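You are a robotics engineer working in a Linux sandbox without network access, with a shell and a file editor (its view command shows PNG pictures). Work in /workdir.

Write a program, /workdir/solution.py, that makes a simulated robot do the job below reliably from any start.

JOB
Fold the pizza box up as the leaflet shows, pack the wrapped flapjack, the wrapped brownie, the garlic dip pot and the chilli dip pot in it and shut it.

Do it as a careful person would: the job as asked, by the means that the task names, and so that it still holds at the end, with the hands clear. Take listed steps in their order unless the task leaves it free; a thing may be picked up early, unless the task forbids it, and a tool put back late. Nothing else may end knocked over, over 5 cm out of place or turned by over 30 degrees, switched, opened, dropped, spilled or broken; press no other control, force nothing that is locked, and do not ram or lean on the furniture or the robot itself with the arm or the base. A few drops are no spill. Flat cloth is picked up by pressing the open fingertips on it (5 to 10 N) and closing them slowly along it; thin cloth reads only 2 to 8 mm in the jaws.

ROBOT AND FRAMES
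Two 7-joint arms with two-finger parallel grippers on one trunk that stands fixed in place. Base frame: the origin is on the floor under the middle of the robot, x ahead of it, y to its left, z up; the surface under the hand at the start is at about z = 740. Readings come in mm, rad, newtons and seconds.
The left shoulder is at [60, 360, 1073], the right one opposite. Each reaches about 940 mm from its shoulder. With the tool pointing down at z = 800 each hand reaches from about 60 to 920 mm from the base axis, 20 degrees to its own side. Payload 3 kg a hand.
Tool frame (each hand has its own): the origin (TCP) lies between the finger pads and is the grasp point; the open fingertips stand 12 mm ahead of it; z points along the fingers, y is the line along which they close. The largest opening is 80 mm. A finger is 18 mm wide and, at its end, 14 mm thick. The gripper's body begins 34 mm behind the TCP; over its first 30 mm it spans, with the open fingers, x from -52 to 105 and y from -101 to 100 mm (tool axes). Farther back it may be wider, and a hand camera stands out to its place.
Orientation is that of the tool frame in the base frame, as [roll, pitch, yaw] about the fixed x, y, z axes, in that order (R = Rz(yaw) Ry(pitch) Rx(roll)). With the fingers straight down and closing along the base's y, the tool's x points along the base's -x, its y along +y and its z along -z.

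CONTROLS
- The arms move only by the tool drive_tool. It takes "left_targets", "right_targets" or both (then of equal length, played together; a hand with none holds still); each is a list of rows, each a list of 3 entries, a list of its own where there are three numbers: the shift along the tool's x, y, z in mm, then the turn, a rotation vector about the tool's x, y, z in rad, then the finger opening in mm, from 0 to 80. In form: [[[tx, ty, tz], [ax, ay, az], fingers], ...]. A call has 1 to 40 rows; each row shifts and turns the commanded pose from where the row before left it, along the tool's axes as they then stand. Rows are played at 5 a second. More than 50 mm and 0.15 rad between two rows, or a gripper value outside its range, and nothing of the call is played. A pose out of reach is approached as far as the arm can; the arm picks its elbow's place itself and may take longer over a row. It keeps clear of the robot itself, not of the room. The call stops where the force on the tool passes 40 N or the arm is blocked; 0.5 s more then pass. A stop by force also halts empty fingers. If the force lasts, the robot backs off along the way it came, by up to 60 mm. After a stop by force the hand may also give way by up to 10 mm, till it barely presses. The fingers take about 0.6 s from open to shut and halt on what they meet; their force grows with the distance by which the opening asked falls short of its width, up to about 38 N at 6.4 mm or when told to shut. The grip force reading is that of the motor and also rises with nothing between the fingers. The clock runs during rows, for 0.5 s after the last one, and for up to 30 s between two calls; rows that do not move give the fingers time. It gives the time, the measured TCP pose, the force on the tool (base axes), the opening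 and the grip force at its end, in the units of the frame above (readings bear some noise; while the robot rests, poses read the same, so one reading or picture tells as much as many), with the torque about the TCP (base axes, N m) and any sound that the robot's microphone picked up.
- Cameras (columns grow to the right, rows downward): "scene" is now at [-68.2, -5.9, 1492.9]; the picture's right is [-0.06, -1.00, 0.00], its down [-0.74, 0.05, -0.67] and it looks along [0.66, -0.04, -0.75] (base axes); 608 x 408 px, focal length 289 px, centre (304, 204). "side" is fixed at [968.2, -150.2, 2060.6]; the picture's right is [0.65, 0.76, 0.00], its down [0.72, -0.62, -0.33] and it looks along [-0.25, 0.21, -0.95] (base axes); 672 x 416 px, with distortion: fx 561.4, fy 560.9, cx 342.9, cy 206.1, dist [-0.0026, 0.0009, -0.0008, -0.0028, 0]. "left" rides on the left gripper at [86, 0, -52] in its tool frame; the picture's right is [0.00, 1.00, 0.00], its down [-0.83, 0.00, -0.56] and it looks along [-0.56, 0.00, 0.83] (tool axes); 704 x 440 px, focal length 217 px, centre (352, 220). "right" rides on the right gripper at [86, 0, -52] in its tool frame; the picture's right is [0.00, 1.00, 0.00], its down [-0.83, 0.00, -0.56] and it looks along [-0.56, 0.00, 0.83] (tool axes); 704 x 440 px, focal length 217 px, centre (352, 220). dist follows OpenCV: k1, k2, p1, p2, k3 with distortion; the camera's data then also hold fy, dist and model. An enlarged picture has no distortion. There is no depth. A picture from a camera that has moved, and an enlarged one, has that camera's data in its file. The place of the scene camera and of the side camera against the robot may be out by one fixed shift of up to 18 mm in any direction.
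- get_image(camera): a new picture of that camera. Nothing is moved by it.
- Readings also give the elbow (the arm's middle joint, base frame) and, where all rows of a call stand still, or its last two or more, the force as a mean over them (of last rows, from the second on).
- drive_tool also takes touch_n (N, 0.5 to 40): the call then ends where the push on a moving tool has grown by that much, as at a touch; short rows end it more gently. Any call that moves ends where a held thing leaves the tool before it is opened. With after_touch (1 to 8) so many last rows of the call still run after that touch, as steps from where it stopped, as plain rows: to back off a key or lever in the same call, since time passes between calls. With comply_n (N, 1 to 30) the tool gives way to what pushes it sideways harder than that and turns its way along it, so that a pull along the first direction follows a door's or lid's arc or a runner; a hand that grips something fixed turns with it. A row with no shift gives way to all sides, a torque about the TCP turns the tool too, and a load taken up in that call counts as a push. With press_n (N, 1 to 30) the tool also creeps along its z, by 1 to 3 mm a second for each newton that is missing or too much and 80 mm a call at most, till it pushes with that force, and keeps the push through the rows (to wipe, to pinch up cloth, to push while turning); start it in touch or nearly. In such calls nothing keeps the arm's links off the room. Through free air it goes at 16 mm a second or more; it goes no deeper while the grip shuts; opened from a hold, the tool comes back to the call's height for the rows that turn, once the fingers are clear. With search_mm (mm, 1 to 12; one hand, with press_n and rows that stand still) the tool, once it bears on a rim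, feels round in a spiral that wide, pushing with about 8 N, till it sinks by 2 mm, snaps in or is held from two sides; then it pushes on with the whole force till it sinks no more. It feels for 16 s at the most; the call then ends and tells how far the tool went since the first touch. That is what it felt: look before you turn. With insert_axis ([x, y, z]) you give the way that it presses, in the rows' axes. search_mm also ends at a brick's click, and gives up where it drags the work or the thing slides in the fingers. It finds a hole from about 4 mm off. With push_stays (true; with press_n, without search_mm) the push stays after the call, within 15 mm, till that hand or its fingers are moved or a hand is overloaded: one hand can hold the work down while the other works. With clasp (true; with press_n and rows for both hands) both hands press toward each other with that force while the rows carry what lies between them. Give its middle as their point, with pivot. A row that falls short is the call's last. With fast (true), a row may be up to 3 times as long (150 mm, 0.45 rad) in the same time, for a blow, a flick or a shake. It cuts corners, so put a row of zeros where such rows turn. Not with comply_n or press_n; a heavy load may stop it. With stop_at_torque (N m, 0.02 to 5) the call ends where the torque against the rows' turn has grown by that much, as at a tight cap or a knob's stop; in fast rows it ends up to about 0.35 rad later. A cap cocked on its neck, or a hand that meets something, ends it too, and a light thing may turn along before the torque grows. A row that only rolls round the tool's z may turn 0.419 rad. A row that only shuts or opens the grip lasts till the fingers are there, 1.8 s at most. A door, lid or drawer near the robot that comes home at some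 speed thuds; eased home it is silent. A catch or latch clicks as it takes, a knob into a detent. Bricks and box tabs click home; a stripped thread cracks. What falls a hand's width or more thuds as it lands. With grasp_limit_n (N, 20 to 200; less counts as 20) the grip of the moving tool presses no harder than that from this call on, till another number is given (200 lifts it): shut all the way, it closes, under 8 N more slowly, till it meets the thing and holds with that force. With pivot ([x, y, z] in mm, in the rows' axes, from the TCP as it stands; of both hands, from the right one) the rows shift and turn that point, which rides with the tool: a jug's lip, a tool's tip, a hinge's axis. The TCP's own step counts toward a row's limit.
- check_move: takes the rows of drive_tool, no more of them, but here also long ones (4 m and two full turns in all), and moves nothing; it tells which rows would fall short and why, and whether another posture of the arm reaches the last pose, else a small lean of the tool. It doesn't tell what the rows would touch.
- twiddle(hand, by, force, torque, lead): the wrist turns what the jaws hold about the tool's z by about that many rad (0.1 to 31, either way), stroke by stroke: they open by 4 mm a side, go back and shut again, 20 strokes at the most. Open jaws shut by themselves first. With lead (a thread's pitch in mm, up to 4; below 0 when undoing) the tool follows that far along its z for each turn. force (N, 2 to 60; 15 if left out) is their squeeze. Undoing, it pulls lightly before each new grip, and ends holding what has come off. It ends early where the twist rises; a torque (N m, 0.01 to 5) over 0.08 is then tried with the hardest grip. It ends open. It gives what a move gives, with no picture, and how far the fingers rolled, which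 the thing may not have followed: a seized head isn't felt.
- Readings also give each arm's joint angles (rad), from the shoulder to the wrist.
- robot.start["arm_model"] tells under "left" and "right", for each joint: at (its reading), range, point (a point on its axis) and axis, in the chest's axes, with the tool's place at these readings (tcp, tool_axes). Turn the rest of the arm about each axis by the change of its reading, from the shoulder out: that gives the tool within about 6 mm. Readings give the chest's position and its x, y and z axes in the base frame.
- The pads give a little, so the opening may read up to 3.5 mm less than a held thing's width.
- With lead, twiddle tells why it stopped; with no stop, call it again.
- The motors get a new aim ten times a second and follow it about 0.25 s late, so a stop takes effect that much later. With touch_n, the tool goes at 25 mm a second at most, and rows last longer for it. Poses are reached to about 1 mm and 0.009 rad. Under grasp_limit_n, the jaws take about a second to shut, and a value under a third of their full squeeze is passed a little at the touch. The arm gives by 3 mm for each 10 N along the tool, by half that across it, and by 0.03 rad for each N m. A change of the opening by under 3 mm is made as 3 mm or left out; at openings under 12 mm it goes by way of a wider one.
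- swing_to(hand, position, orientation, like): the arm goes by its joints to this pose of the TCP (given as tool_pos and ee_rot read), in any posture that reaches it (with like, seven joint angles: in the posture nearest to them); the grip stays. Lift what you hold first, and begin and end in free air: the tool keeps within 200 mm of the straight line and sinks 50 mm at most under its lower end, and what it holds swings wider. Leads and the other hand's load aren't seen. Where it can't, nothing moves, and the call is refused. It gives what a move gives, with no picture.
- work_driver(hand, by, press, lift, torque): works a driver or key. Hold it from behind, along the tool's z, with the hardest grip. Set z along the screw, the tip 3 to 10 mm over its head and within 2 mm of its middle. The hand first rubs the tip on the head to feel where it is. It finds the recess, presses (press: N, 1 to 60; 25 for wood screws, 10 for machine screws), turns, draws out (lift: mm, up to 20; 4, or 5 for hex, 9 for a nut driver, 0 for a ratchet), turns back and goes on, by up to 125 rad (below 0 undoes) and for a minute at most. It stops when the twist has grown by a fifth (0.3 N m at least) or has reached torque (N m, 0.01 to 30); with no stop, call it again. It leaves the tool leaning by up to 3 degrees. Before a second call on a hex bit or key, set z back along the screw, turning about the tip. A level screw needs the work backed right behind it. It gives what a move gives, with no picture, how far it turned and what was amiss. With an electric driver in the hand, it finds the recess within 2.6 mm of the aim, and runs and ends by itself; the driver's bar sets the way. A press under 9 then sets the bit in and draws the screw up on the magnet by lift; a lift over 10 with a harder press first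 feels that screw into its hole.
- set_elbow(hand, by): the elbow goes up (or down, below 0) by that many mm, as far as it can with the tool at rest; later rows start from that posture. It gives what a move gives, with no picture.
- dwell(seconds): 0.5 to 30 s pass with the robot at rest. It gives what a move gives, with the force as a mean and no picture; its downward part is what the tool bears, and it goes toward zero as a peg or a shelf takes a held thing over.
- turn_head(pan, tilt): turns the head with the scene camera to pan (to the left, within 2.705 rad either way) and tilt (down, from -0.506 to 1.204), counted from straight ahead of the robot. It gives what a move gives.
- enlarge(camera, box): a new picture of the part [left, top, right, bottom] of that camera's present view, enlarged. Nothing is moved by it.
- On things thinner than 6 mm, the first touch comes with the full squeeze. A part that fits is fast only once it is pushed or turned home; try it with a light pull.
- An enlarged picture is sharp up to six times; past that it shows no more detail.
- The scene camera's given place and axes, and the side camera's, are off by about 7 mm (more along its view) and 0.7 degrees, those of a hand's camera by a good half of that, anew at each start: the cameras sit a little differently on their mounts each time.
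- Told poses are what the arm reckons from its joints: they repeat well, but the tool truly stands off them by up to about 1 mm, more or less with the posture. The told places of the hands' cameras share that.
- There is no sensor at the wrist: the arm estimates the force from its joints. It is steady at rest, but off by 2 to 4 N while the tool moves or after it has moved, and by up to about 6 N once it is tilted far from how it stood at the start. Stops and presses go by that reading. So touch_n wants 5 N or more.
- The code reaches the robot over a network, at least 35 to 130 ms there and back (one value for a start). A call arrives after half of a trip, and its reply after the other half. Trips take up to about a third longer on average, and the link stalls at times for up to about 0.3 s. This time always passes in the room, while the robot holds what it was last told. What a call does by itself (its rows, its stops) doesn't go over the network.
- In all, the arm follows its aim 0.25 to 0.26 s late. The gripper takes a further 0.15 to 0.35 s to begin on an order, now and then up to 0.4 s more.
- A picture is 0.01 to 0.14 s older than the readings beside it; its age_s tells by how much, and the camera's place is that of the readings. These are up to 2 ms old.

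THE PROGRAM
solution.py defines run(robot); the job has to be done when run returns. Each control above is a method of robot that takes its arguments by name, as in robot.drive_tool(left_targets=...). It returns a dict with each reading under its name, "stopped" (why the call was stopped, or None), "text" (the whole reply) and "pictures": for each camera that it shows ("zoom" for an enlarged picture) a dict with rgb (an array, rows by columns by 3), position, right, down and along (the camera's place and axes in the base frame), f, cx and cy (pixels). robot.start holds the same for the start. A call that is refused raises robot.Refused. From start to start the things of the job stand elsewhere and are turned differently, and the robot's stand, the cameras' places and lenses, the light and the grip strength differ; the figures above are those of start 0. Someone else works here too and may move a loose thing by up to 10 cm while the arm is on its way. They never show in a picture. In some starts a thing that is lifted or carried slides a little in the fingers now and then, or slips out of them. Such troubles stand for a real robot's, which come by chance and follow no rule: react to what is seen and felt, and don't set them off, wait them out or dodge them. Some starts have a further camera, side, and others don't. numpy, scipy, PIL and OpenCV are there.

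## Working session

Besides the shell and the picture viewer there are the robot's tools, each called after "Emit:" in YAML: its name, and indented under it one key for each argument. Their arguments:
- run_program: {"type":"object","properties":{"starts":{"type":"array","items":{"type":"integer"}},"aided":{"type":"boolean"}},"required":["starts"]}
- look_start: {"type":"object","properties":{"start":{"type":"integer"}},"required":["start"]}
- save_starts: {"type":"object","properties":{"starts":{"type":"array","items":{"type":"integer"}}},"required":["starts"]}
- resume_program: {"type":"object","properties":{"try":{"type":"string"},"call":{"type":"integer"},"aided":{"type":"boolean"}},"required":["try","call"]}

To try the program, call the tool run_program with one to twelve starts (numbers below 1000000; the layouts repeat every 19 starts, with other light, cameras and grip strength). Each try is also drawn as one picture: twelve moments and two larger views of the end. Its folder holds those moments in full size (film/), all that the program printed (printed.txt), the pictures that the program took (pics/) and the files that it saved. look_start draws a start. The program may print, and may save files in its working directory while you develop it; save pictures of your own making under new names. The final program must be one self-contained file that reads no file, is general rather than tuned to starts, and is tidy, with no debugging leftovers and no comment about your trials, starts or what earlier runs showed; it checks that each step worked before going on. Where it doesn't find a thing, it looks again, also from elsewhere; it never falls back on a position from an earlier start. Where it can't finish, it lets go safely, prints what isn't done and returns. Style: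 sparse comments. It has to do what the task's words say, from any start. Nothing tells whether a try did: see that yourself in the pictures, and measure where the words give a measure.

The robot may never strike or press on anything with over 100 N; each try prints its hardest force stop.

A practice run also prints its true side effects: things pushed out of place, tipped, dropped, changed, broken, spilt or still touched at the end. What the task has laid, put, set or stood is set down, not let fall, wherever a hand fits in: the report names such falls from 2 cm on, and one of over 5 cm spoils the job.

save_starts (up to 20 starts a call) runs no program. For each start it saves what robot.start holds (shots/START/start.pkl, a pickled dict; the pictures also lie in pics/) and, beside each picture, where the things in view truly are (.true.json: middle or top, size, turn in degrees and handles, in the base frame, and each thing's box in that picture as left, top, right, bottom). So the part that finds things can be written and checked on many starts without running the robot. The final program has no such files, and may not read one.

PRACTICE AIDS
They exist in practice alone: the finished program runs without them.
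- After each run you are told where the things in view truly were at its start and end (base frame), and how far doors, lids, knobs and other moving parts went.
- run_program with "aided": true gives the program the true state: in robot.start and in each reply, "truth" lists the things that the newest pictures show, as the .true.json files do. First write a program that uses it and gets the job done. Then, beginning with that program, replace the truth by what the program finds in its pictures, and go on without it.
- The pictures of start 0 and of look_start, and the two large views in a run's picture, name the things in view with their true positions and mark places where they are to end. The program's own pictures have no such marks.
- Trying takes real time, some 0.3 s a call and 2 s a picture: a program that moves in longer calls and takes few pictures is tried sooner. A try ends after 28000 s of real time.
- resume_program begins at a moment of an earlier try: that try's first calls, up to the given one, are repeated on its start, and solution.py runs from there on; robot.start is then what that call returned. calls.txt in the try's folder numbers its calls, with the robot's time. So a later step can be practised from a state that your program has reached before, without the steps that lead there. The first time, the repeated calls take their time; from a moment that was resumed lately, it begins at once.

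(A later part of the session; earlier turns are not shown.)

```bash
cd /workdir && cat src/d_plan* src/e_bench*
```

```text
def patch(*rectangles):
    """Points round rectangles that are given as (least x, most x, least y, most y)."""
    return np.vstack([border(((a, c), (b, c), (b, d), (a, d)), 12)[:, :2] for a, b, c, d in rectangles])


class Needs(NamedTuple):
    """What some work needs around the box, in the box frame."""
    bare: np.ndarray  # nothing may stand here
    low: np.ndarray  # nothing taller than the food may stand here
    borne: np.ndarray  # this has to lie on the table
    reach: list  # hand, fingertip, rotation
    yaws: tuple = (-180, 0, 180)  # least, best, most


def at_wing(back):
    """The farthest pose of the right hand at a wing, with the back wall at this angle."""
    return 'right', rot_x(back) @ (85, 174, -8) + (0, 96.5, 0), rot_x(back) @ down(270, 15, 0)


LID_FLAT = (-119, 119, 135, 349)
FOR_SIDES = Needs(
    patch((-131, 131, -145, 140), (-93, 93, -183, 0), LID_FLAT, (-178, 178, -190, -55)),
    patch((-245, 245, -210, -10), (-225, 225, 0, 70)),
    patch((-178, 178, -190, 135)),
    [('right', (-25, -72, 3), down(180, 18)), ('right', (-143, -112, 0), down(190)),
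     ('right', (-65, -115, 16), down(190, 20, 180))],
    (60, 85, 135))
FOR_WALLS = Needs(
    patch((-138, 138, -150, 150), (-93, 93, -183, 0), LID_FLAT, (-45, 5, -215, 0)),
    patch((-230, 230, -190, 190), (-120, 80, -300, 0)),
    patch((-95, 95, -215, 135)),
    [('right', (0, -55, 3), down(270, 12)), ('right', (130, -130, 16), down(270, 10)),
     ('right', (67, -69, 16), down(270, 10)), ('right', (-49, -80, 45), down(180)),
     ('left', (-135, 125, 65), down(90, 10)), ('left', (-67, 69, 65), down(90, 10))],
    (-15, 15, 45))
FOR_LID = Needs(
    patch((-110, 110, -115, 135), LID_FLAT, (-55, 30, 135, 425)),
    patch((-200, 110, -290, 0)),
    patch((-95, 95, -100, 140)),
    [at_wing(46), ('right', (39, 42, 9), down(270)), ('right', (-36, 57, 9), down(260)),
     ('left', (0, 270, 190), rot_x(-42) @ down(180))],
    (-10, 5, 45))


def placed(points, places):
    """The points of the box frame as they lie for each of the places."""
    x, y, yaw = places.T[..., None]
    return x + cos(yaw) * points[:, 0] - sin(yaw) * points[:, 1], y + sin(yaw) * points[:, 0] + cos(yaw) * points[:, 1]


def spare_reach(hand, tip, rotation, places):
    """How much of the arm's length is to spare at this pose, for each place of the box."""
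    wrist = tip - 219 * rotation[:, 2]
    x, y = placed(np.array([wrist, tip]), places)
    arm = np.c_[x[:, 0], y[:, 0], np.full(len(x), TABLE + wrist[2])] - SHOULDER[hand]
    axis = np.c_[np.diff(x), np.diff(y), np.full(len(x), tip[2] - wrist[2])] / 219
    stretch = np.hypot((arm * axis).sum(1), norm(np.cross(arm, axis), axis=1) - 88)
    return np.minimum(712 - stretch, stretch - 260)


class Table:
    """A map of what stands on the table besides the box."""

    def __init__(self):
        self.taken = np.zeros(GRID.shape[:2], bool)
        self.by_food = np.zeros(GRID.shape[:2], bool)

    def update(self, view, box, food):
        shade = [prism(solid[:, :2], TABLE, solid[:, 2].max()) for solid in box.solids()]
        known = ~grown(view.from_above(view.clear * ~view.mask(shade)) < .99, 4)
        light = np.log(view.rgb[..., 1])
        steep = np.hypot(cv2.Sobel(light, -1, 1, 0), cv2.Sobel(light, -1, 0, 1)) / 8
        odd = (np.abs(cv2.GaussianBlur(view.hue, (0, 0), 1)).max(2) > .11) | (light < -1) | (steep > .07)
        self.taken[known] = view.from_above(odd)[known] > .5
        for item in food:
            self.by_food |= norm(GRID[..., :2] - item.origin[:2], axis=2) < 105
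        near = (GRID[..., 0] < 450) & (abs(GRID[..., 1]) < 230)
        self.edge = GRID[(self.taken & near).sum(1) > .7 * near.sum(1).max(), 0, 0].max(initial=200)
        count, parts, sizes, _ = cv2.connectedComponentsWithStats(np.uint8(self.taken & (GRID[..., 0] > self.edge + 30)))
        things = (parts > 0) & (sizes[parts, cv2.CC_STAT_AREA] > 25)
        self.room = [CELL * (cv2.distanceTransform(np.uint8(~m), cv2.DIST_L2, 5)
                             - cv2.distanceTransform(np.uint8(m), cv2.DIST_L2, 5))
                     for m in (things, things & ~self.by_food)]

    def margin(self, needs, places):
        """The least room to spare, for each place of the box."""
        margins = [spare_reach(*pose, places) for pose in needs.reach]
        for points, room in zip((needs.bare, needs.low), self.room):
            cells = [((v - v0) / CELL).round().astype(int).clip(0, n - 1)
                     for v, v0, n in zip(placed(points, places), GRID[0, 0], room.shape)]
            margins.append(room[tuple(cells)].min(1))
        least, _, most = needs.yaws
        return np.min([*margins, placed(needs.bare, places)[0].min(1) - 180,
                       placed(needs.borne, places)[0].min(1) - self.edge,
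                       20 + 4 * np.minimum(places[:, 2] - least, most - places[:, 2])], 0)

    def better_place(self, needs, box):
        """Where the box should go for this work; None if it may stay."""
        least, best, most = needs.yaws
        places = np.mgrid[400:700:10, 0:380:10, least:most + 1:5].reshape(3, -1).T
        margin, here = self.margin(needs, places), self.margin(needs, box.place[None])[0]
        if here > min(10, margin.max() - 6):
            return None
        effort = norm(places[:, :2] - box.place[:2], axis=1) / 40 + abs(places[:, 2] - best) / 5
        goal = places[np.argmax(np.minimum(margin, 35) - effort)]
        return goal if (abs(goal - box.place) > (8, 8, 3)).any() else None

    def route(self, box, goal, reach=()):
        """Places that lead the box to the goal past the other things."""
        outline = np.vstack([box.local(frame.point(np.c_[BORDERS[name][::3, :2], BORDERS[name][::3, 0] * 0]))
                             for name, frame in box.panels.items()])[:, :2]
        share = np.linspace(0, 1, 13)[:, None]
        bows = np.mgrid[-120:121:20, -120:121:20, :1].reshape(3, -1).T
        routes = box.place + share * (*(goal - box.place)[:2], wrap(goal[2] - box.yaw)) + \
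            4 * share * (1 - share) * bows[:, None]
        margin = self.margin(Needs(outline, outline[:1], FOR_LID.borne, reach, (-999, 0, 999)), routes.reshape(-1, 3))
        cost = (np.clip(25 - margin, 0, None) ** 2).reshape(len(bows), -1).sum(1) + norm(bows, axis=1)
        return routes[cost.argmin()]

    def press_points(self, route):
        """Two fingertip poses with which the hands can slide the flat blank along the route."""
        spots = [(x, y, 10) for x in (-70, -35, 0, 35, 70) for y in range(-165, 300, 30)]
        spots = vec(*spots, *[(x, y, 10) for x in (-110, 110) for y in range(-75, 76, 30)])
        x, y = placed(spots, route)
        left, right = [np.minimum([spare_reach(hand, spot, down(0), route).min() for spot in spots],
                                  x.min(0) - self.edge - 30) for hand in HANDS]
        dx, dy = x[:, :, None] - x[:, None], y[:, :, None] - y[:, None]
        heading = np.degrees(np.arctan2(dy, dx))
        merit = np.min(np.broadcast_arrays(left[:, None], right, np.hypot(dx, dy)[0] - 205,
                                           3 * (heading.min(0) - 40), 3 * (155 - heading.max(0))), 0)
        i, j = np.unravel_index(merit.argmax(), merit.shape)
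        heading = heading[0, i, j] - route[0, 2]
        return {'left': (spots[i], down(heading)), 'right': (spots[j], down(heading + 180))}


class Bench:
    """Keeps track of the box and the food, and brings the box to where the hands can work on it."""

    def __init__(self, robot):
        self.robot, self.arms, self.table = robot, Arms(robot), Table()
        self.errors = {camera: np.zeros(6) for camera in ('scene', *HANDS)}
        self.whites, self.food = {}, {}
        self.box = Box((550, 150, 0), {})

    def angle(self, crease):
        return self.box.fold.get(crease, 0)

    def expect(self, angles):
        self.box = self.box.bent(angles)

    def view(self, camera, part=None):
        reply = self.robot.get_image(camera=camera) if part is None else self.robot.enlarge(camera=camera, box=part)
        view = View(camera, reply['pictures'][camera if part is None else 'zoom'],
                    self.arms.pose(camera)[1] if camera in HANDS else np.eye(3),
                    self.errors[camera], self.whites.get(camera), robot_solids(self.arms, camera))
        self.whites[camera] = view.white
        return view

    def clear_height(self):
        return max(75, max(solid[:, 2].max() for solid in self.box.solids()) - TABLE + 35)

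    def overhead(self, x, y, turn=90):
        """Poses high over this point from which both hand cameras see the table."""
        return {'left': ROOM((x, y + 140, 250), down(180 - turn)), 'right': ROOM((x, y - 140, 250), down(180 + turn))}

    def parked(self, hand):
        y = self.box.origin[1]
        return ROOM((430, y + 380, 250), down(150)) if hand == 'left' else ROOM((430, y - 400, 230), down(270))

    def calibrate(self):
        """Finds the flat blank and, from it, how the cameras sit on their mounts. Returns the views."""
        self.robot.turn_head(pan=.15, tilt=.85)
        for shift in (0, 50, -50):
            views = []
            for x, turn in ((480, 0), (600, 175), (540, 90)):
                self.arms.travel(self.overhead(x, 140 + shift, turn), 200)
                views += [self.view(hand) for hand in HANDS]
            self.scene = self.view('scene')
            self.errors = {camera: np.zeros(6) for camera in self.errors}
            box, _ = fit([self.scene], search(self.scene, self.box, range(-180, 180, 4)))
            self.box, _ = fit(views + [self.scene], box, errors=self.errors, reaches=(45, 30, 20, 12, 6, 4, 3))
            if min(agreement([view], self.box) for view in views) > .7:
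                return views + [self.scene]
        raise Lost('the flat box')

    def measure(self, views, box, creases):
        """Fits the box to the views; if that is poor, starts again from other angles at the creases."""
        best = box, 0
        for guess in [box] + [box.bent({crease: angle}) for crease in creases for angle in (90, 0, 45)]:
            guess, _ = fit(views, guess)
            for crease in creases:
                guess = scan(views, guess, crease, range(-60 if 'ear' in crease[0] else 0, 131, 4))
            guess, doubt = fit(views, guess, list(guess.fold), reaches=(10, 6, 4, 3))
            best = max(best, (guess, agreement(views, guess) * (doubt < 2)), key=lambda found: found[1])
            if best[1] > .9:
                break
        return best

    def posts(self, shift):
        """A point beside the box, from which its creases show end on, and one over it."""
        x, y = self.box.origin[0], np.clip(self.box.origin[1], 40, 260) + shift
        beside = (min(x + 190, 630), min(y + 80, 270)) if self.angle('back') > 20 else (max(x - 170, 410), y)
        return [beside, (np.clip(x, 500, 570), y)]

    def survey(self, *creases):
        """Finds the box and measures these creases."""
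        for shift, least in ((0, .82), (0, .82), (60, .76), (-60, .7)):
            views = []
            for post in self.posts(shift)[not creases:]:
                self.arms.travel(self.overhead(*post), self.clear_height())
                for hand in HANDS:
                    self.arms.untwist(hand)
                views += [self.view(hand) for hand in HANDS]
            self.scene = self.view('scene')
            found = self.measure(views, self.box, creases)
            if found[1] < .88:
                box = search(self.scene, self.box, self.box.yaw + np.arange(-60, 61, 4))
                found = max(self.measure(views, fit(views + [self.scene], box)[0], creases), found, key=lambda f: f[1])
            self.box = found[0]
            if found[1] > least:
                return self.table.update(self.scene, self.box, self.food.values())
        raise Lost('the box')

    def glance(self, hands):
        """Checks, from where the hands are, that the box has not been moved."""
        views = [self.view(hand) for hand in hands]
        box, _ = fit(views, self.box, list(self.box.fold), leeway=(4, 4, 1.5), reaches=(10, 6, 4, 3))
        if agreement(views, box) < .65 or norm((box.place - self.box.place) * (1, 1, 2)) > 8:
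            raise Trouble('the box is not where it was')

    def approach(self, goals):
        """Brings hands over their goals, looks once more and lowers them. An idle hand is parked."""
        idle = {hand: self.parked(hand) for hand in HANDS if hand not in goals}
        self.arms.travel({**idle, **goals}, self.clear_height(), land=False)
        self.glance(goals)
        self.arms.go({hand: [goal] + STILL for hand, goal in goals.items()}, step=20, touch_n=15)

    def pinch(self, hand, goal, least=1.5, most=16):
        self.arms.go({hand: [(*goal[:2], 0)] + STILL * 2})
        if not least < self.arms.opening(hand) < most:
            raise Trouble('the card is not in the jaws')

    def let_go(self):
        """Opens the jaws, wide for springy card and a little for food, and draws both hands back."""
        arms = self.arms
        wider = {hand: np.interp(arms.opening(hand), (1, 1.5, 30, 36, 48), (0, 70, 70, 50, 57)) for hand in HANDS}
        with suppress(Trouble):
            arms.go({hand: [(None, None, max(wider[hand], arms.grip[hand]))] + STILL * 3 for hand in HANDS},
                    grasp_limit_n=200)
        back = {hand: [(p - 50 * rotation[:, 2], None, None)] for hand, (p, rotation) in arms.aim.items()}
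        try:
            arms.go(back, step=15)
        except Trouble:
            for hand in HANDS:
                with suppress(Trouble):
                    arms.go({hand: back[hand]}, step=15)

    def settle(self, needs):
        """Moves the box, if it has to, to a place that suits the work."""
        for _ in range(6):
            goal = self.table.better_place(needs, self.box)
            if goal is None:
                return
            try:
                (self.carry if self.angle(('side', 1)) > 70 else self.slide)(goal)
            except Trouble as trouble:
                print(f'moving the box: {trouble}')
                self.let_go()
            self.survey()

    def lead(self, hands, route):
        """Takes the box along the route with the hands that are on it."""
        arms = self.arms
        held = {hand: (self.box.local(arms.aim[hand][0]), self.box.axes.T @ arms.aim[hand][1]) for hand in hands}
        ways = {hand: [Frame.flat(*place)(*held[hand], at=(0, 0, 0)) for place in route] for hand in hands}
        try:
            arms.go({hand: way[1:] for hand, way in ways.items()}, step=10 if len(hands) > 1 else 25)
        finally:
            off = sum(norm([waypoint[0] - arms.pose(hand)[0] for waypoint in ways[hand]], axis=1) for hand in hands)
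            self.box = self.box.at(route[off.argmin()])

    def slide(self, goal):
        """Slides the flat blank under a fingertip of each hand."""
        turn = wrap(goal[2] - self.box.yaw)
        route = self.table.route(self.box, goal)[:int(12 * min(1, 85 / max(abs(turn), 1))) + 1]
        self.approach({hand: self.box(*pose, 0) for hand, pose in self.table.press_points(route).items()})
        self.arms.press(HANDS, 11)
        self.lead(HANDS, route)

    def carry(self, goal):
        """Slides the box by a wall."""
        tip, rotation = ((0, -93.1, 16), down(180)) if self.angle('front') > 80 else ((92.5, 0, 16), down(90))
        self.approach({'left': self.box(tip, rotation, 36)})
        self.pinch('left', self.box(tip, rotation))
        self.lead(['left'], self.table.route(self.box, goal, [('left', tip, rotation)]))
        self.arms.go({'left': [(None, None, 36)] + STILL})

    def uncover(self, cover):
        """Holds the blank down, pinches the cloth that lies on these points of its rim and draws it off."""
        arms, (x, y, _) = self.arms, self.box.local(cover).mean(0)
        line = self.box.sub(x, y, 90 * np.sign(y) if abs(y - 83) > 2 * abs(x) else 90 - 90 * np.sign(x))
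        rim = line.local(np.vstack(self.box.solids()))[:, 0].max()
        puller, holder = HANDS[::1 if line.origin[1] > self.box.origin[1] else -1]
        spot = max(block((-60, 60), (-50, 50), (10, 10)),
                   key=lambda spot: spare_reach(holder, spot, down(0), self.box.place[None]))

        def outside(x, z, opening):
            return line((rim + x, 0, z), down(0, 20, 180), opening)
        self.approach({holder: self.box(spot, down(HEADING[holder] - self.box.yaw), 0), puller: outside(12, 100, 80)})
        arms.press([holder], 20)
        for z in (25, 16, 12, 9):
            arms.go({puller: [outside(12, z, 80)] + STILL * 2}, step=8)
            if arms.force(puller)[2] > 7:
                break
        arms.go({puller: [outside(12, z, opening) for opening in range(70, -1, -10)] + STILL * 2})
        arms.go({puller: [outside(50, z + 4, 0)] + STILL}, step=3)
        arms.go({puller: [outside(50, z + 4, 50)] + STILL * 2 + [outside(30, 60, 50), outside(10, 120, 50)]}, step=10)

    def find_food(self, name):
        """Looks for it with the head, then from above with the right hand."""
        corners = self.scene.pixels(block((250, 850), (-420, 380), (TABLE, TABLE)))
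        part = np.clip([*corners.min(0), *corners.max(0)], 0, self.scene.size[::-1] * 2).tolist()
        for post in (None, (480, -120), (600, -220), (480, -300), (400, -20), (520, 100)):
            if post:
                self.arms.travel({'left': self.parked('left'), 'right': ROOM((*post, 270), down(180))}, 240)
            view = self.view('right') if post else self.view('scene', part)
            item, score = match_food(view, FOOD[name], Frame.flat(550, -20, 0, TABLE + BOARD), 400, 2.5,
                                     range(-90, 90, 15))
            if score > .75:
                self.food[name] = item
                return item
        raise Lost('the ' + name)

    def see_food(self, name, guess, heading):
        """Its place near the guess as the right hand sees it, or None. Glare may hide it from one side."""
        food = FOOD[name]
        for aside in (0, 60, -60):
            post = Frame.flat(*guess.origin[:2], heading)((0, aside, 85), down(0), food.size[1] + 14)
            self.arms.travel({'left': self.parked('left'), 'right': post}, 85, land=False)
            view = self.view('right')
            item, _ = match_food(view, food, guess, 30, 1.5, range(-30, 31, 5))
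            floor = CARD if self.in_box(item) else BOARD if on_board(view, food, item) else 0
            sight = item.point((0, 0, food.height)) - view.eye.origin
            under = item.origin + sight * (TABLE + floor - item.origin[2]) / sight[2]
            item, score = match_food(view, food, Frame(under, item.axes), 3, .5, range(-4, 5))
            if score > .78:
                return item

    def in_box(self, item):
        return np.abs(self.box.local(item.origin)[:2]).max() < 85
```

```bash
cd /workdir && cat src/f_job*
```

```text
GRIP_HEIGHT = 6  # of the fingertips over the food's underside
CARRY_HEIGHT, SHUT_HEIGHT = 55, 49  # of the fingertips over the table
FINGERS = np.array([(x * (8.7 + .04 * k), y * (14 + .22 * k), -k) for x in (1, -1) for y in (1, -1) for k in (0, 24)])


def at_edge(hinge, side, angle, radius, lean=0, rise=0):
    """The corner of an open pad on the free edge of a side, as that swings about the hinge's y."""
    tip = radius * cos(angle), 0, radius * sin(angle) + rise
    return hinge(tip, rot_y(lean) @ down(-10 * side), 80, (-8.5, -40 * side, 12))


def within(low, high):
    return lambda *angles: low < min(angles) and max(angles) < high


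class Grip(NamedTuple):
    frame: Frame
    heading: float
    shift: float  # from the middle of the food, along it
    room: float


class Job(Bench):
    def ease_side(self, side):
        """One hand holds the side down; the other lifts the rest of the blank by its far edge."""
        arms, holder, worker = self.arms, *HANDS[::side]
        far = self.angle(('side', -side))
        outward, inward = [self.box.sub(91.5 * side, -72, 90 + turn * side) for turn in (-90, 90)]

        def holding(z):
            return outward((17, 5 * side, z), down(0, 12, 90 * side), 0)

        def arc(angle, depth, rise=0):
            return at_edge(inward, -side, angle, 183 + 39.3 * cos(far) - depth, angle / 4, rise)
        self.approach({holder: holding(11), worker: arc(0, -12, 12)})
        arms.press([holder], 18)
        depth = 6 if far > 5 else 10
        arms.go({worker: [arc(0, -6, 4), arc(0, -5, -1), arc(0, depth, -1)]}, step=5)
        if far <= 5:
            depth = arms.bear(worker, partial(arc, 1), depth, 15)
        top = 35 if far > 5 else 33
        arms.go({worker: [arc(a, depth) for a in (2, 3.5, *np.linspace(5, top, 12))]})
        arms.wait(3)
        arms.go({worker: [arc(a, depth) for a in (29, 24, 19, 15, 11, 8)] + [arc(7, 0), arc(7, -12)]}, step=15)
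        arms.go({holder: [holding(16)]}, step=3)
        self.expect({('side', side): 10})

    def raise_side(self, side):
        """One hand holds the base; the other bends the side well over, so that it springs back upright."""
        arms, worker, holder = self.arms, *HANDS[::side]
        start, hinge = min(self.angle(('side', side)), 90), self.box.sub(91.5 * side, -72, 90 - 90 * side)

        def beside(depth, above=0):
            return at_edge(hinge, side, 0, 39.3 * cos(start) - depth, 0, max(1.5, 39.3 * sin(start) - 6) + above)

        def arc(angle, depth=0):
            radius, lean, rise = [np.interp(angle, (18, 26, 34, 43, 52, 62), values) for values in (
                (39 - depth, 39 - depth, 39 - depth, 37 - depth / 2, 35, 32.3),
                (0, 2, 6, 11, 16, 20), (-5, -6, -6, -6, -6, 0))]
            return at_edge(hinge, side, angle, radius, lean, rise)
        self.approach({holder: hinge((-116, 0, 11), down(180, 18), 0), worker: beside(-12, 10)})
        arms.press([holder], 18)
        arms.go({worker: [beside(-6)]}, step=5)
        depth = arms.bear(worker, beside, 6, 12) if start < 20 else 4
        arms.go({worker: [arc(a, depth) for a in (18, 26, 34, 43, 52, *np.linspace(62, 148, 8)) if a > start + 3]})
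        for top in range(152, 173, 4):
            arms.go({worker: [arc(top)] + STILL * 2})
            if arms.load(worker) > 19:
                break
        arms.wait(4)
        arms.go({worker: [arc(a) for a in np.linspace(top - 15, 65, 4)] + [at_edge(hinge, side, 46, 54, 20)]})
        self.expect({('side', side): 90, ('front ear', side): -28, ('back ear', side): -28})

    def fold_ears(self, ear):
        arms, end = self.arms, 1 if ear == 'back ear' else -1
        worker, holder = HANDS[::end]
        starts = {side: min(-25, self.angle((ear, side))) for side in (1, -1) if self.angle((ear, side)) < 65}
        first = max(starts)

        def pushing(side, angle, gap=0):
            turn = end * side
            rotation = down(90 * turn, 10)
            along, out = vec(-sin(angle), turn * cos(angle), 0), vec(cos(angle), turn * sin(angle), 0)
            tip = (6, 0, 16) + 33 * along + (1.4 + gap - (FINGERS @ rotation.T @ out).min()) * out
            return self.box.sub(91.5 * side, 93.3 * end, 90 - 90 * side)(tip, rotation, 0)
        self.approach({holder: self.box((0, -55 * end, 10), down(-90 * end, 12), 0),
                       worker: pushing(first, starts[first], 8)})
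        arms.press([holder], 12)
        for side, start in starts.items():
            if side != first:
                arms.travel({worker: pushing(side, start, 8)}, 65)
            arms.go({worker: [pushing(side, a) for a in np.linspace(start + 10, 154, 10)]})
            arms.wait(4)
            arms.go({worker: [pushing(side, a, gap) for a, gap in ((135, 0), (110, 0), (85, 3))]})
            self.expect({(ear, side): 90})

    def tip_over(self, tip, rotation, crease, angle, **holder):
        """Pinches a wall and tips the box over a crease of its base, which bends that crease against the table."""
        def tipped(a, sink=0):
            frame = self.box.hinged(vec(0, crease, CARD / 2), rot_x(-np.sign(crease) * a))
            p, goal, _ = frame(tip, rotation)
            return p - (0, 0, sink), goal, None
        self.approach({'left': self.box(tip, rotation, 36), **holder})
        self.pinch('left', tipped(0))
        if holder:
            self.arms.press(holder, 12)
        angles = np.linspace(0, angle, int(angle / 7) + 2)
        self.arms.go({'left': [tipped(a, 1) for a in angles[1:]]})
        self.arms.wait(3)
        self.arms.go({'left': [tipped(a) for a in angles[-2::-1]] + [(None, None, 36)] + STILL})

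    def ease_front(self):
        self.tip_over((92, 55, 14), down(90, 20), -96.5, 34, right=self.box((0, -113, 12), down(270, 20), 0))
        self.expect({'front': 15})

    def hold_base(self, goal):
        self.approach({'left': self.box((30, 62, 11), down(90, 18), 0), 'right': goal})
        self.arms.press(['left'], 18)

    def raise_front(self):
        wide, start = 83.5, self.angle('front')

        def pushing(x, z):
            return self.box.sub(-20, -96.5, -90)((x, 0, z), down(0, 7), 0, (-8.7, 0, 12))

        def arc(angle, gap=-4):
            return pushing(wide * cos(angle) + gap, max(6, wide * sin(angle) - 16))
        self.hold_base(pushing(wide * cos(start) + 12, 14 + wide * sin(start) / 2))
        self.arms.go({'right': [arc(start, 8), *map(arc, np.linspace(start, 75, 9)), pushing(0, 68)]}, step=8)
        self.arms.wait(2)
        self.arms.go({'right': [pushing(38, 65), pushing(68, 65), pushing(74, 100)]}, step=15)
        self.expect({'front': 46})

    def on_front(self, out, z, opening, lean=0, finger=1):
        """The tip of a pad (1 the inner, -1 the outer, 0 midway) in line with one of the front wall's tabs."""
        return self.box.sub(-49, -96.5, -90)((out, 0, z), down(-90, lean, 0), opening, (0, finger * opening / 2, 12))

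    def roll_front(self):
        """The back of one finger stands the wall up and tips it over; the jaws then close on it."""
        arms, pad, start, curled = self.arms, self.on_front, self.angle('front'), self.angle('inner') > 20

        def edge(angle, gap=0):
            return pad(83.5 * cos(angle) + 14 + gap, 83.5 * sin(angle) - 11, 50)

        def back(angle, gap=0):
            return pad(39 * cos(angle) + 1.4 + gap, 39 * sin(angle) - 6, 80, 18, -1)

        def curling(angle):
            out, lean = -6.8 - 32.5 * cos(angle) - 1.4 * sin(angle), np.interp(angle, (0, 65), (12, 0))
            z = 40.5 - 32.5 * sin(angle) + 1.4 * cos(angle) - np.interp(angle, (55, 75), (3, 0))
            return pad(out, z, (2.5 - out + 3 * (angle < 20)) / cos(lean), lean)
        self.hold_base(back(start, 12) if curled else edge(start, 12))
        if curled:
            arms.go({'right': [*map(back, np.linspace(start, 92, 4)), pad(1, 34, 46, 18, -1)] + STILL}, step=7)
        else:
            arms.go({'right': [*map(edge, np.linspace(start, 68, 3)), pad(30, 77, 50), pad(15, 81, 50)]}, step=10)
            way = [pad(14 - 41 * sin(a) + 1.4 * cos(a), 40.5 + 41 * cos(a) + 1.4 * sin(a), 50, a / 6)
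                   for a in (10, 20, 30, 40, 48, 55)]
            arms.go({'right': way + [pad(-31, 55, 50, 12), pad(-39.5, 40, 50, 12)]}, step=7)
        self.expect({'front': 52, 'top': 55, 'inner': 45})
        for angle in (15, 30, 45, 55, 65, 75):
            arms.go({'right': [curling(angle)]}, step=6)
            if arms.load('right') > 28:
                raise Trouble('the wall jams')
            if angle == 30:
                arms.go({'left': arms.up('left', 60) + [self.box((30, 220, 100), down(90, 18))]})
        self.latch_tabs()

    def latch_tabs(self):
        """Pinches the double wall and rocks it: outward frees tabs that jam on the base, inward clicks them home."""
        arms = self.arms

        def astride(lean, opening=0, z=11):
            return self.on_front(-3.4 + lean / 14, z, opening, lean, 0)
        arms.clicks = 0
        arms.go({'right': [astride(0)] + STILL * 6})
        for lean in (-4, -8, -12, 12, 0, -6, -12, -16, 16, 0, -8, -14, -20):
            arms.go({'right': [astride(lean)] + STILL * 2})
            if arms.clicks > 1:
                self.expect({'front': 89.5, 'top': 80, 'inner': 99})
                break
        opening = 30 if arms.clicks > 1 else 70
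        arms.go({'right': [astride(0, opening)] + STILL * 2 + [astride(0, opening, 55)]})

    def raise_back(self):
        self.tip_over((0, -93.1, 16), down(180), 96.5, 90)
        self.expect({'back': 32})

    def on_lid(self, x, y, opening, **angles):
        """The left hand in line with the lid's flap, with these angles at the creases."""
        return self.box.bent(angles).panels['flap']((x, y, CARD / 2), rot_x(-90) @ down(180), opening)

    def fold_wing(self, side):
        """The left hand holds the lid up; a finger of the right one pushes the wing over and flat."""
        arms, rest = self.arms, self.angle('back')
        held = next((a for a in (36, 40, 44) if spare_reach(*at_wing(a), self.box.place[None]) > 20), 48)

        def holding(y, opening, back=rest):
            return self.on_lid(50 * side, y, opening, back=back, flap=0)

        def pad(x, z):
            lid = self.box.bent({'back': held}).panels['lid']
            return lid((side * (86.5 + x), 270, CARD / 2 + z), down(-90, 15, 90 - 90 * side), 80, (0, -40 * side, 12))

        def edge(a, push):
            return pad(31.5 * cos(a) - 2.1 - push * cos(15), 31.5 * sin(a) - 7.7 + push * sin(15))

        def face(a, radius=25):
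            return pad(radius * cos(a) + 1.4 * sin(a), radius * sin(a) - 1.4 * cos(a))
        self.approach({'left': holding(385, 50), 'right': pad(50, 70)})
        arms.go({'left': [holding(305, 50)]})
        self.pinch('left', holding(305, 0))
        arms.go({'left': [holding(305, 0, a) for a in np.linspace(rest, held, 5)[1:]]})
        arms.go({'right': [edge(0, -8)]})
        arms.go({'right': [edge(0, 0), edge(0, 3)] + STILL}, step=4)
        arms.go({'right': [edge(a, 3) for a in (4, 8, 16, 24, 24, 34, 46, 58, 70, 70)]
                 + [face(a) for a in (90, 105, 120, 135, 150, 160)]})
        for z in (4, -1, -4, -7, -10):
            arms.go({'right': [pad(-24, z)] + STILL})
            if arms.load('right') > 14:
                break
        arms.wait(1)
        arms.go({'right': [face(160), face(135), face(110), face(85, 27), pad(15, 45), pad(15, 80)]})
        arms.go({'left': [holding(305, 0, a) for a in np.linspace(held, rest, 5)[1:]]
                 + [(None, None, 50)] + STILL + [holding(385, 50)]})
        self.expect({('wing', side): 98})

    def fold_flap(self):
        """Bends it part of the way only: it has to spring against the front wall to keep the lid shut."""
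        arms, start = self.arms, self.angle('flap')
        self.approach({'left': self.on_lid(0, 385, 40)})
        arms.go({'left': [self.on_lid(0, 330.3, 40)]})
        self.pinch('left', self.on_lid(0, 330.3, 0))
        arms.go({'left': [self.on_lid(0, 330.3, 0, flap=a) for a in np.linspace(start, 112, 15)[1:]]})
        arms.wait(4)
        arms.go({'left': [self.on_lid(0, 330.3, 0, flap=a) for a in np.linspace(112, 66, 7)[1:]]
                 + [(None, None, 24)] + STILL + [self.on_lid(0, 380, 24, flap=66)]})
        self.expect({'flap': 64})

    def grip(self, name):
        """Bars are taken across, pots from any side, so that the fingers keep clear of other food and the walls."""
        item, (length, width) = self.food[name], FOOD[name].size
        fingers = [(x, side * (width / 2 + y), 0) for x in (-10, 0, 10) for y in (7, 16, 26) for side in (1, -1)]

        def option(heading, shift):
            frame = Frame(item.origin, rot_z(heading - 180)).sub(shift, 0)
            tips = frame.point(fingers)
            gaps = [-FOOD[key].depth(FOOD[key].size, *other.local(tips).T[:2]).max()
                    for key, other in self.food.items() if key != name]
            walls = np.abs(np.abs(self.box.local(tips)[:, :2]).max(1) - 91).min() - 4
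            return Grip(frame, heading, shift, min(10, walls, *gaps))
        if FOOD[name].round:
            options = [option(heading, 0) for heading in range(170, 351, 5)]
        else:
            options = [option(260 + wrap(item.yaw - 260, 180), shift) for shift in np.linspace(-.3, .3, 13) * length]
        return max(options, key=lambda grip: grip.room - abs(grip.heading - 250) / 30 - abs(grip.shift) / 5)

    def spot(self, name):
        x, y, yaw = FOOD[name].spot
        return Frame(self.box.point((x, y, CARD)), self.box.axes @ rot_z(yaw))

    def in_place(self, name):
        """While more is to come it has to keep to its spot; after that, only clear of the wings and the flap."""
        item, food, spot = self.food[name], FOOD[name], self.spot(name)
        if self.outside():
            return max(norm(item.origin - spot.origin), np.ptp(food.size) * abs(sin(item.yaw - spot.yaw))) < 8
        rim = self.box.point(np.pad(patch((-77, 77, -79, 94)), ((0, 0), (0, 1))))
        return food.depth(food.size, *item.local(rim).T[:2]).max() < 0

    def track(self, name):
        """Brings the right hand over it and makes sure of its place."""
        for _ in range(4):
            item = self.see_food(name, self.food[name], self.grip(name).heading)
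            steady = item is not None and norm((item.origin - self.food[name].origin)[:2]) < 12
            self.food[name] = item or self.find_food(name)
            if steady:
                return
        raise Trouble('it is not where it was')

    def pick_up(self, place, width):
        arms = self.arms

        def above(z):
            return place((0, 0, z), down(180), width + 14)
        arms.go({'right': [above(70), above(50)] + STILL}, step=15)
        arms.go({'right': [above(GRIP_HEIGHT)] + STILL}, step=15, touch_n=10)
        arms.go({'right': [(None, None, 0)] + STILL * 2}, grasp_limit_n=20)
        if not width - 12 < arms.opening('right') < width + 5:
            raise Trouble('it is not in the jaws')

    def set_down(self, place):
        """Lowers the food until something bears it, and lets go."""
        arms = self.arms

        def at(z):
            return place((0, 0, GRIP_HEIGHT + z), down(180))
        arms.travel({'right': at(0)}, CARRY_HEIGHT, land=False)
        arms.go({'right': [at(13)] + STILL * 2}, step=15)
        free = arms.force('right')[2]
        for z in (8, 4, 0):
            arms.go({'right': [at(z)] + STILL * 2})
            if arms.force('right')[2] - free > 6:
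                break
        arms.go({'right': [(None, None, arms.opening('right') + 9)] + STILL * 2})
        arms.go({'right': [at(40), at(80)]}, step=25, grasp_limit_n=200)

    def stow(self, name):
        arms = self.arms
        self.track(name)
        grip = self.grip(name)
        goal = self.spot(name).sub(grip.shift, 0)
        self.pick_up(grip.frame, FOOD[name].size[1])
        try:
            arms.go({'right': arms.up('right', CARRY_HEIGHT)}, step=15)
            arms.travel({'right': goal((0, 0, 0), down(180))}, CARRY_HEIGHT, land=False)
            self.glance(HANDS)
            self.set_down(goal)
        except Trouble:
            arms.wait(1.5)
            if arms.grip['right'] == 0 and arms.opening('right') > 30:
                self.set_down(grip.frame)
            raise
        self.food[name] = self.spot(name)
        self.track(name)
        if not self.in_place(name):
            raise Trouble('it does not lie in its place')

    def outside(self):
        return [name for name, item in self.food.items() if not self.in_box(item)]

    def pack(self, name):
        """Packs it, but first what leaves the fingers no room beside it."""
        for key in [key for key in self.outside() if key != name] + [name]:
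            self.track(key)
        while not self.in_place(name):
            self.stow(max([name, *self.outside()], key=lambda key: min(3, self.grip(key).room)))

    def count_food(self):
        for name in FOOD:
            self.pack(name)

    def lid_pose(self, back, lid, y, lean, opening=0, shift=0):
        """The left hand's forward finger on the outside of the lid, with these angles at the creases."""
        box, outer = self.box, 14 * (90 - lid > lean)
        spot = box.local(box.bent({'back': back, 'lid': lid}).panels['lid'].point((0, y + outer * (opening > 0), 0)))
        return box(spot + (0, shift, 0), down(180, lean, 90), opening, (0, -opening / 2 - outer, 12))

    def tucking(self, y, z=50):
        return self.box((0, y, z), down(270, np.interp(y, (-82, -60), (20, 27))), 0, (-8.7, 0, 12))

    def lower_lid(self):
        """The left hand brings the lid down while the right one first holds the box, then tucks the flap in."""
        arms, tucking, back, lid = self.arms, self.tucking, self.angle('back'), self.angle('lid')
        near, far = 205.6, 135.6 + 90 / sin(max(lid, 32))

        def wall(opening):
            return self.box((-91.5, -58, 24), down(270, 18), opening)

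        def behind(back, lid, lean, y=far):
            return self.lid_pose(back, lid, y, lean)

        def astride(lid, lean=26, shift=3):
            return self.lid_pose(90, lid, near, lean, 80, shift)

        def bring(angle, tries):
            """The arm gives, so it is aimed further until its reading shows the lid at this angle."""
            aim, finger = angle, (0, -40, 12)
            for _ in range(tries):
                arms.go({'left': [astride(aim)] + STILL * 2}, step=5)
                lag = (Frame(*arms.pose('left')).point(finger) - Frame(*astride(angle)[:2]).point(finger))[2] / 1.2
                if lag < .8:
                    return True
                aim += min(lag, 3)
        self.approach({'left': self.lid_pose(back + 3, lid, 400, 30), 'right': wall(20)})
        self.pinch('right', wall(0))
        arms.go({'left': [behind(back - 8, lid, 53, 350), behind(back - 8, lid, 53)]})
        arms.go({'left': [behind(a, lid, np.interp(a, (40, 90), (53, 45))) for a in np.linspace(back, 90, 9)]
                 + [behind(90, a, 45) for a in np.linspace(lid, max(lid, 32), 5)[1:]]})
        lid = max(lid, 32) + 3
        arms.go({'left': [behind(90, lid - 2, 42, .84 * far + .16 * near), behind(90, lid - 1, 38, (far + near) / 2),
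                          self.lid_pose(90, lid, near, 34, 40), astride(lid, 32, 0)] + STILL}, step=20)
        arms.go({'right': [wall(20)] + STILL})
        arms.go({'right': [self.box((-91.5, -72, 70), down(270, 20)), self.box((-60, -190, 80), down(270, 20), 0),
                           tucking(-160, 60)]})
        arms.go({'left': [astride(a, np.interp(a, (35, 60), (32, 26)), np.interp(a, (35, 70), (0, 3)))
                          for a in np.linspace(lid, 75, 8)[1:]]})
        if not bring(78.5, 3):
            raise Trouble('the lid does not come down')
        arms.go({'right': [tucking(-115)]})
        arms.go({'right': [tucking(-82)]}, step=5)
        if not bring(83, 5):
            arms.go({'left': [astride(65)]}, step=5)
            raise Trouble('the flap does not go in')
        arms.go({'right': [tucking(-100), tucking(-120, 75)]}, step=12)
        arms.go({'right': [tucking(-60, 84), tucking(-60, 66)]})
        arms.go({'right': [tucking(-60, SHUT_HEIGHT)]}, step=4)
        arms.go({'left': [astride(65, shift=12), self.box((0, 120, 130), down(180, 25, 90))]})

    def shut_lid(self):
        if self.angle('back') + self.angle('lid') < 165:
            self.lower_lid()
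        else:
            self.approach({'right': self.tucking(-60, 85)})
            self.arms.go({'right': [self.tucking(-60, SHUT_HEIGHT)]}, step=4)
        self.arms.wait(3)
        self.arms.go({'right': [self.tucking(-60, 60)]}, step=4)
        self.expect({'back': 87, 'lid': 93, 'flap': 86})

    def steps(self):
        """Each step: its name, the room it needs, its action, the creases it bends and a test of their angles."""
        both = ('first', 1), ('second', -1)
        return [
            *[(f'{name} side eased', FOR_SIDES, partial(self.ease_side, side), [('side', side)], within(6, 105))
              for name, side in both],
            *[(f'{name} side up', FOR_SIDES, partial(self.raise_side, side), [('side', side)], within(78, 105))
              for name, side in both],
            *[(f'{ear}s in', FOR_WALLS, partial(self.fold_ears, ear), [(ear, 1), (ear, -1)], within(65, 180))
              for ear in ('back ear', 'front ear')],
            ('front wall eased', FOR_WALLS, self.ease_front, ['front'], within(5, 100)),
            ('front wall up', FOR_WALLS, self.raise_front, ['front'], within(33, 100)),
            ('front wall rolled over', FOR_WALLS, self.roll_front, ['front'], within(80, 100)),
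            ('back wall up', FOR_LID, self.raise_back, ['back'], within(24, 100)),
            *[(f'{name} wing in', FOR_LID, partial(self.fold_wing, side), [('wing', side)], within(75, 125))
              for name, side in both],
            ('flap in', FOR_LID, self.fold_flap, ['flap'], within(45, 100)),
            *[(f'{name} packed', FOR_LID, partial(self.pack, name)) for name in FOOD],
            ('food counted', FOR_LID, self.count_food),
            ('lid shut', FOR_LID, self.shut_lid, ['back', 'lid'], lambda back, lid: back > 78 and back + lid > 173),
        ]

    def carry_out(self, name, needs, action, creases=(), test=None):
        """Tries the step until the cameras show that it has worked. Steps without creases check themselves."""
        for _ in range(4):
            try:
                self.settle(needs)
                action()
                if not creases:
                    return True
            except Trouble as trouble:
                print(f'{name}: {trouble}')
                self.let_go()
            self.survey(*creases)
            if creases and test(*map(self.angle, creases)):
                return True
        return False

    def start(self):
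        for _ in range(4):
            cover = covered(self.calibrate(), self.box)
            if len(cover) < 25:
                break
            try:
                self.uncover(cover)
            except Trouble:
                self.let_go()
        for name in FOOD:
            self.find_food(name)
        self.survey()


def run(robot):
    job = Job(robot)
    steps = job.steps()
    try:
        job.start()
        while steps and job.carry_out(*steps[0]):
            del steps[0]
    except Lost as thing:
        print(f'Cannot find {thing}.')
    except (Trouble, robot.Refused) as trouble:
        print(f'Stopped: {trouble}')
    if steps:
        job.let_go()
        print('Not done: ' + ', '.join(step[0] for step in steps))
    else:
        print('The box is folded, packed and shut.')
```

```bash
cd /workdir && cat over.py; cat x5.py; cat S R
```

```text
# ---------------- development overlay ----------------
import sys, pickle, base64, zlib, traceback, time
np.set_printoptions(precision=1, suppress=True, linewidth=250)
_LOG = open('log.txt', 'w')
_print = print
def log(*a):
    _LOG.write(' '.join(str(x) for x in a) + '\n'); _LOG.flush()
def print(*a):
    log('PRINT', *a); _print(*[str(x)[:110] for x in a])
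SH = {'left side': 'Ls', 'right side': 'Rs', 'left front ear': 'Lfe', 'right front ear': 'Rfe', 'left back ear': 'Lbe', 'right back ear': 'Rbe', 'front wall': 'Fw', 'wall top': 'Top', 'inner wall': 'In', 'back wall': 'Bw', 'lid': 'Lid', 'left lid wing': 'Lw', 'right lid wing': 'Rw', 'lid flap': 'Fl'}
KEY = {('side', -1): 'Ls', ('side', 1): 'Rs', ('front ear', -1): 'Lfe', ('front ear', 1): 'Rfe', ('back ear', -1): 'Lbe', ('back ear', 1): 'Rbe', 'front': 'Fw', 'top': 'Top', 'inner': 'In', 'back': 'Bw', 'lid': 'Lid', ('wing', -1): 'Lw', ('wing', 1): 'Rw', 'flap': 'Fl'}
class Spy:
    def __init__(s, robot):
        s.r, s.start, s.Refused, s.n, s.job, s.true, s.last, s.t = robot, robot.start, robot.Refused, 0, None, {}, {}, 0
        s.note(robot.start); s.changes()
    def note(s, r):
        s.t = r.get('t', s.t)
        for t in r.get('truth') or []:
            k = SH.get(t['name'][10:])
            if k: s.true[k] = t['now']
            elif t['name'] == 'pizza box': s.true['box'] = vec(*t['centre'], t['yaw'], t['tilt'])
            elif t['name'] in FOOD or t['name'] == 'green board': s.true[t['name']] = vec(*t['centre'], t['yaw'], t.get('tilt', 0))
    def changes(s):
        o = []
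        for k, v in s.true.items():
            if np.abs(v - s.last.get(k, 0)).max() > 1.5:
                s.last[k] = v; o.append(f"{k.replace('wrapped ', '').replace(' dip pot', '')}={v if np.isscalar(v) else v.astype(int)}")
        return ' '.join(o)
    def where(s):
        f, o = sys._getframe(2), []
        while f:
            if f.f_globals is globals() and f.f_code.co_name not in ('go', 'run', 'carry_out', 'w', '<listcomp>', '<dictcomp>', '_run'): o.append(f'{f.f_code.co_name}:{f.f_lineno}')
            f = f.f_back
        return '<'.join(o[:2])
    def __getattr__(s, name):
        def call(**kw):
            s.n += 1
            try: r = getattr(s.r, name)(**kw)
            except s.Refused as e:
                log(f'[{s.n}] REFUSED', name, s.where(), e); raise
            s.note(r)
            if name in ('drive_tool', 'dwell', 'swing_to'):
                B, o = s.job.box, []
                for h in HANDS:
                    F = vec(*r.get(h + '_mean force', r[h + '_ft_force'])) @ B.axes
                    if h + '_targets' in kw or kw.get('hand') == h:
                        R = Rotation.from_euler('xyz', r[h + '_ee_rot']).as_matrix()
                        o.append(f"{h[0]}{B.local(r[h + '_tool_pos'] + R @ TIP).round().astype(int)}F{F.round().astype(int)}o{r[h + '_opening']:.0f}" + (f"g{r[h + '_finger_force']:.0f}" if r[h + '_finger_force'] > 3 else ''))
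                    elif norm(F) > 7: o.append(f'({h[0]}F{F.round().astype(int)})')
                if name == 'swing_to': o.append(str(np.round(r[kw['hand'] + '_joint angles'], 1)))
                extra = [l for l in r['text'].split('\n') if l and not l.startswith(('t:', 'left_', 'right_', 'chest', 'head', 'left joints', 'right joints', 'stops so far'))]
                log(f"[{s.n} {s.t:.0f}] {s.where()}", *o, ('STOP ' + r['stopped'][:100]) if r['stopped'] else '', extra or '', s.changes())
            return r
        return call
def _err(j):
    t = j.robot.true.get('box')
    return '' if t is None else f'err {np.r_[(j.box.origin - t[:3])[:2], wrap(j.box.yaw - t[3])]}'
def _wrap(cls, name, after):
    f = getattr(cls, name)
    def w(j, *a, **k):
        try: r = f(j, *a, **k)
        except Exception as e:
            log(f'  ## {name} raised {type(e).__name__} {e}'); raise
        after(j, r, *a); return r
    setattr(cls, name, w)
AG = []
_agreement = agreement
def agreement(views, box):
    AG.append(round(float(_agreement(views, box)), 2)); return AG[-1]
def _ag():
    o = list(AG); AG.clear(); return o
_wrap(Bench, 'calibrate', lambda j, r: log('  == calibrate', j.box.place, _err(j), _ag(), j.errors))
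_wrap(Bench, 'uncover', lambda j, r, c: log('  == uncover', len(c), j.box.local(c).min(0), j.box.local(c).max(0)))
_wrap(Bench, 'survey', lambda j, r, *c: log(f'  == survey @{j.robot.n}', j.box.place, _err(j), _ag(), *[f"{KEY[k]} {j.angle(k):.0f}/{j.robot.true.get(KEY[k])}" for k in c], j.robot.changes()))
_wrap(Bench, 'glance', lambda j, r, *c: log(f'  == glance @{j.robot.n}', _err(j), _ag(), j.robot.changes()))
def _food(j, r, name, *a):
    t = j.robot.true.get(name)
    log(f'  == food @{j.robot.n}', name, None if r is None else np.r_[r.origin, r.yaw], '' if t is None or r is None else f'err {np.r_[(r.origin - t[:3])[:2], wrap(r.yaw - t[3], 180)]}', SC)
    SC.clear()
SC = []
_match = match_food
def match_food(*a):
    r = _match(*a); SC.append(round(float(r[1]), 2)); return r
_wrap(Bench, 'find_food', _food); _wrap(Bench, 'see_food', _food)
_wrap(Table, 'better_place', lambda t, r, needs, box: r is not None and log('  == move to', r, 'margin', t.margin(needs, box.place[None]), '->', t.margin(needs, r[None]), 'edge', t.edge))
VIEWS = {}
def _view(j, v, camera, *a):
    r = {k: x for k, x in j.arms.reading.items() if k.startswith(HANDS)}
    VIEWS[j.robot.n] = dict(camera=camera, reading=r, place=j.box.place, fold=j.box.fold, true=dict(j.robot.true), errors=dict(j.errors), white=v.white, where=j.robot.where(), food={k: f.place for k, f in j.food.items()})
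    open('views.pkl', 'wb').write(pickle.dumps(VIEWS))
_wrap(Bench, 'view', _view)
_carry = Job.carry_out
def _dump(j):
    d = {k: v for k, v in j.__dict__.items() if k not in ('robot', 'arms', 'scene', 'box', 'table', 'food', 'start')}
    return dict(d=d, box=(j.box.place, j.box.fold), food={k: (v.origin, v.axes) for k, v in j.food.items()}, table=dict(j.table.__dict__))
def carry_out(j, name, *a):
    if name in SKIP: return True
    log(f'#### {name} @{j.robot.n} t={j.robot.t}')
    STATES[name] = (j.robot.n, _dump(j)); open('states.pkl', 'wb').write(zlib.compress(pickle.dumps(STATES)))
    if name == UNTIL: raise SystemExit
    return _carry(j, name, *a)
Job.carry_out = carry_out
STATES, SKIP = {}, []
_init = Job.__init__
def __init__(j, robot):
    _init(j, robot); robot.job = j
    if RESUME:
        name, n, st = pickle.loads(zlib.decompress(base64.b64decode(RESUME)))
        robot.n = n; j.__dict__.update(st['d']); j.box = Box(*st['box']); j.table.__dict__.update(st['table'])
        j.food = {k: Frame(*v) for k, v in st['food'].items()}
        names = [s[0] for s in j.steps()]; SKIP.extend(names[:names.index(name)])
        j.start = lambda: setattr(j, 'scene', j.view('scene'))
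Job.__init__ = __init__
_run = run
def run(robot):
    t0 = time.process_time(); spy = Spy(robot)
    try: _run(spy)
    except SystemExit: pass
    except Exception: log(traceback.format_exc()); _print('EXC', traceback.format_exc()[-300:])
    log('END', spy.t, 'cpu', round(time.process_time() - t0), {k: v for k, v in spy.true.items()})
VAR = {573: dict(hook=(270, 20), at=(-45, 340), z=11, o=80, dir=0, rise=0),
       628: dict(hook=(180, 32), at=(-45, 340), z=11, o=80, dir=0, rise=0),
       559: dict(hook=(270, 20), at=(-45, 362), z=7, o=80, dir=0, rise=0),
       452: dict(hook=(180, 32), at=(-55, 350), z=9, o=60, dir=10, rise=0),
       542: dict(hook=(270, 20), at=(-45, 355), z=9, o=80, dir=0, rise=.5),
       517: dict(hook=(180, 32), at=(-30, 365), z=7, o=80, dir=0, rise=0)}
def _run(robot):
    j = Job(robot); arms = j.arms; j.box = Box((675.9, 190.1, -6), {})
    v = VAR[int(robot.start['left_tool_pos'][0])]; log(v)
    def snap(): robot.enlarge(camera='side', box=[410, 60, 550, 170])
    def tee():
        for t in arms.reading.get('truth') or []:
            if 't-shirt' in t['name']:
                b = robot.true['box']; B = Frame.flat(b[0], b[1], b[3])
                log('   tee', t['centre'], {k: B.local(x).round().tolist() for k, x in t.items() if 'corner' in k})
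    line = j.box.sub(*v['at'], 90 + v['dir'])
    def at(x, z, o=v['o']): return line((x, 0, z), down(0, 20, 180), o)
    head, lean = v['hook']
    heel = (8.7, 0, 12) if head == 270 else (0, 14, 12)
    R = down(head, lean, 270)
    heel = min([(8.7, 0, 12), (-8.7, 0, 12)] if head == 270 else [(0, 14, 12), (0, -14, 12)], key=lambda p: (R @ p)[2])
    arms.travel({'right': j.box((-45, -94, 8), R, 0, heel), 'left': at(0, 100)}, 130)
    arms.press(['right'], 20)
    try:
        arms.go({'left': [at(0, v['z'])] + STILL}, step=15)
        arms.go({'left': [at(0, v['z'], v['o'] * k) for k in (.75, .5, .25, 0)] + STILL * 2})
        for x in range(6, 73, 6):
            arms.go({'left': [at(x, v['z'] + 3 + v['rise'] * x, 0)] + STILL * 2}, step=3); tee()
            if arms.load('left') > 29:
                arms.wait(2)
                if arms.load('left') > 29: break
            if arms.force('right')[2] < 14: arms.go({'right': [(arms.aim['right'][0] - (0, 0, 2), None, None)]})
    except Trouble as t: print(t)
    snap()
    j.let_go()
    snap(); tee()
#!/bin/bash
# ./S RUN [grep-pattern]  : summary lines of a run's log
for d in $(ls -d runs/$1 2>/dev/null || ls -d runs/$1*); do echo "--- $d"; grep -E "${2:-^####|==|##|STOP|PRINT|REFUSED|END|Trace|heard|reach}" $d/log.txt | sed -E 's/ +/ /g; s/\[ /[/g; s/ \]/]/g' | cut -c1-${W:-170}; done
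#!/bin/bash
# ./R RUN from-pattern to-pattern : the full log between two patterns
sed -n "/$2/,/${3:-END}/p" $(ls -d runs/$1 2>/dev/null || ls -d runs/$1*)/log.txt | sed -E 's/ +/ /g; s/\[ /[/g; s/ \]/]/g' | cut -c1-${W:-200}
```

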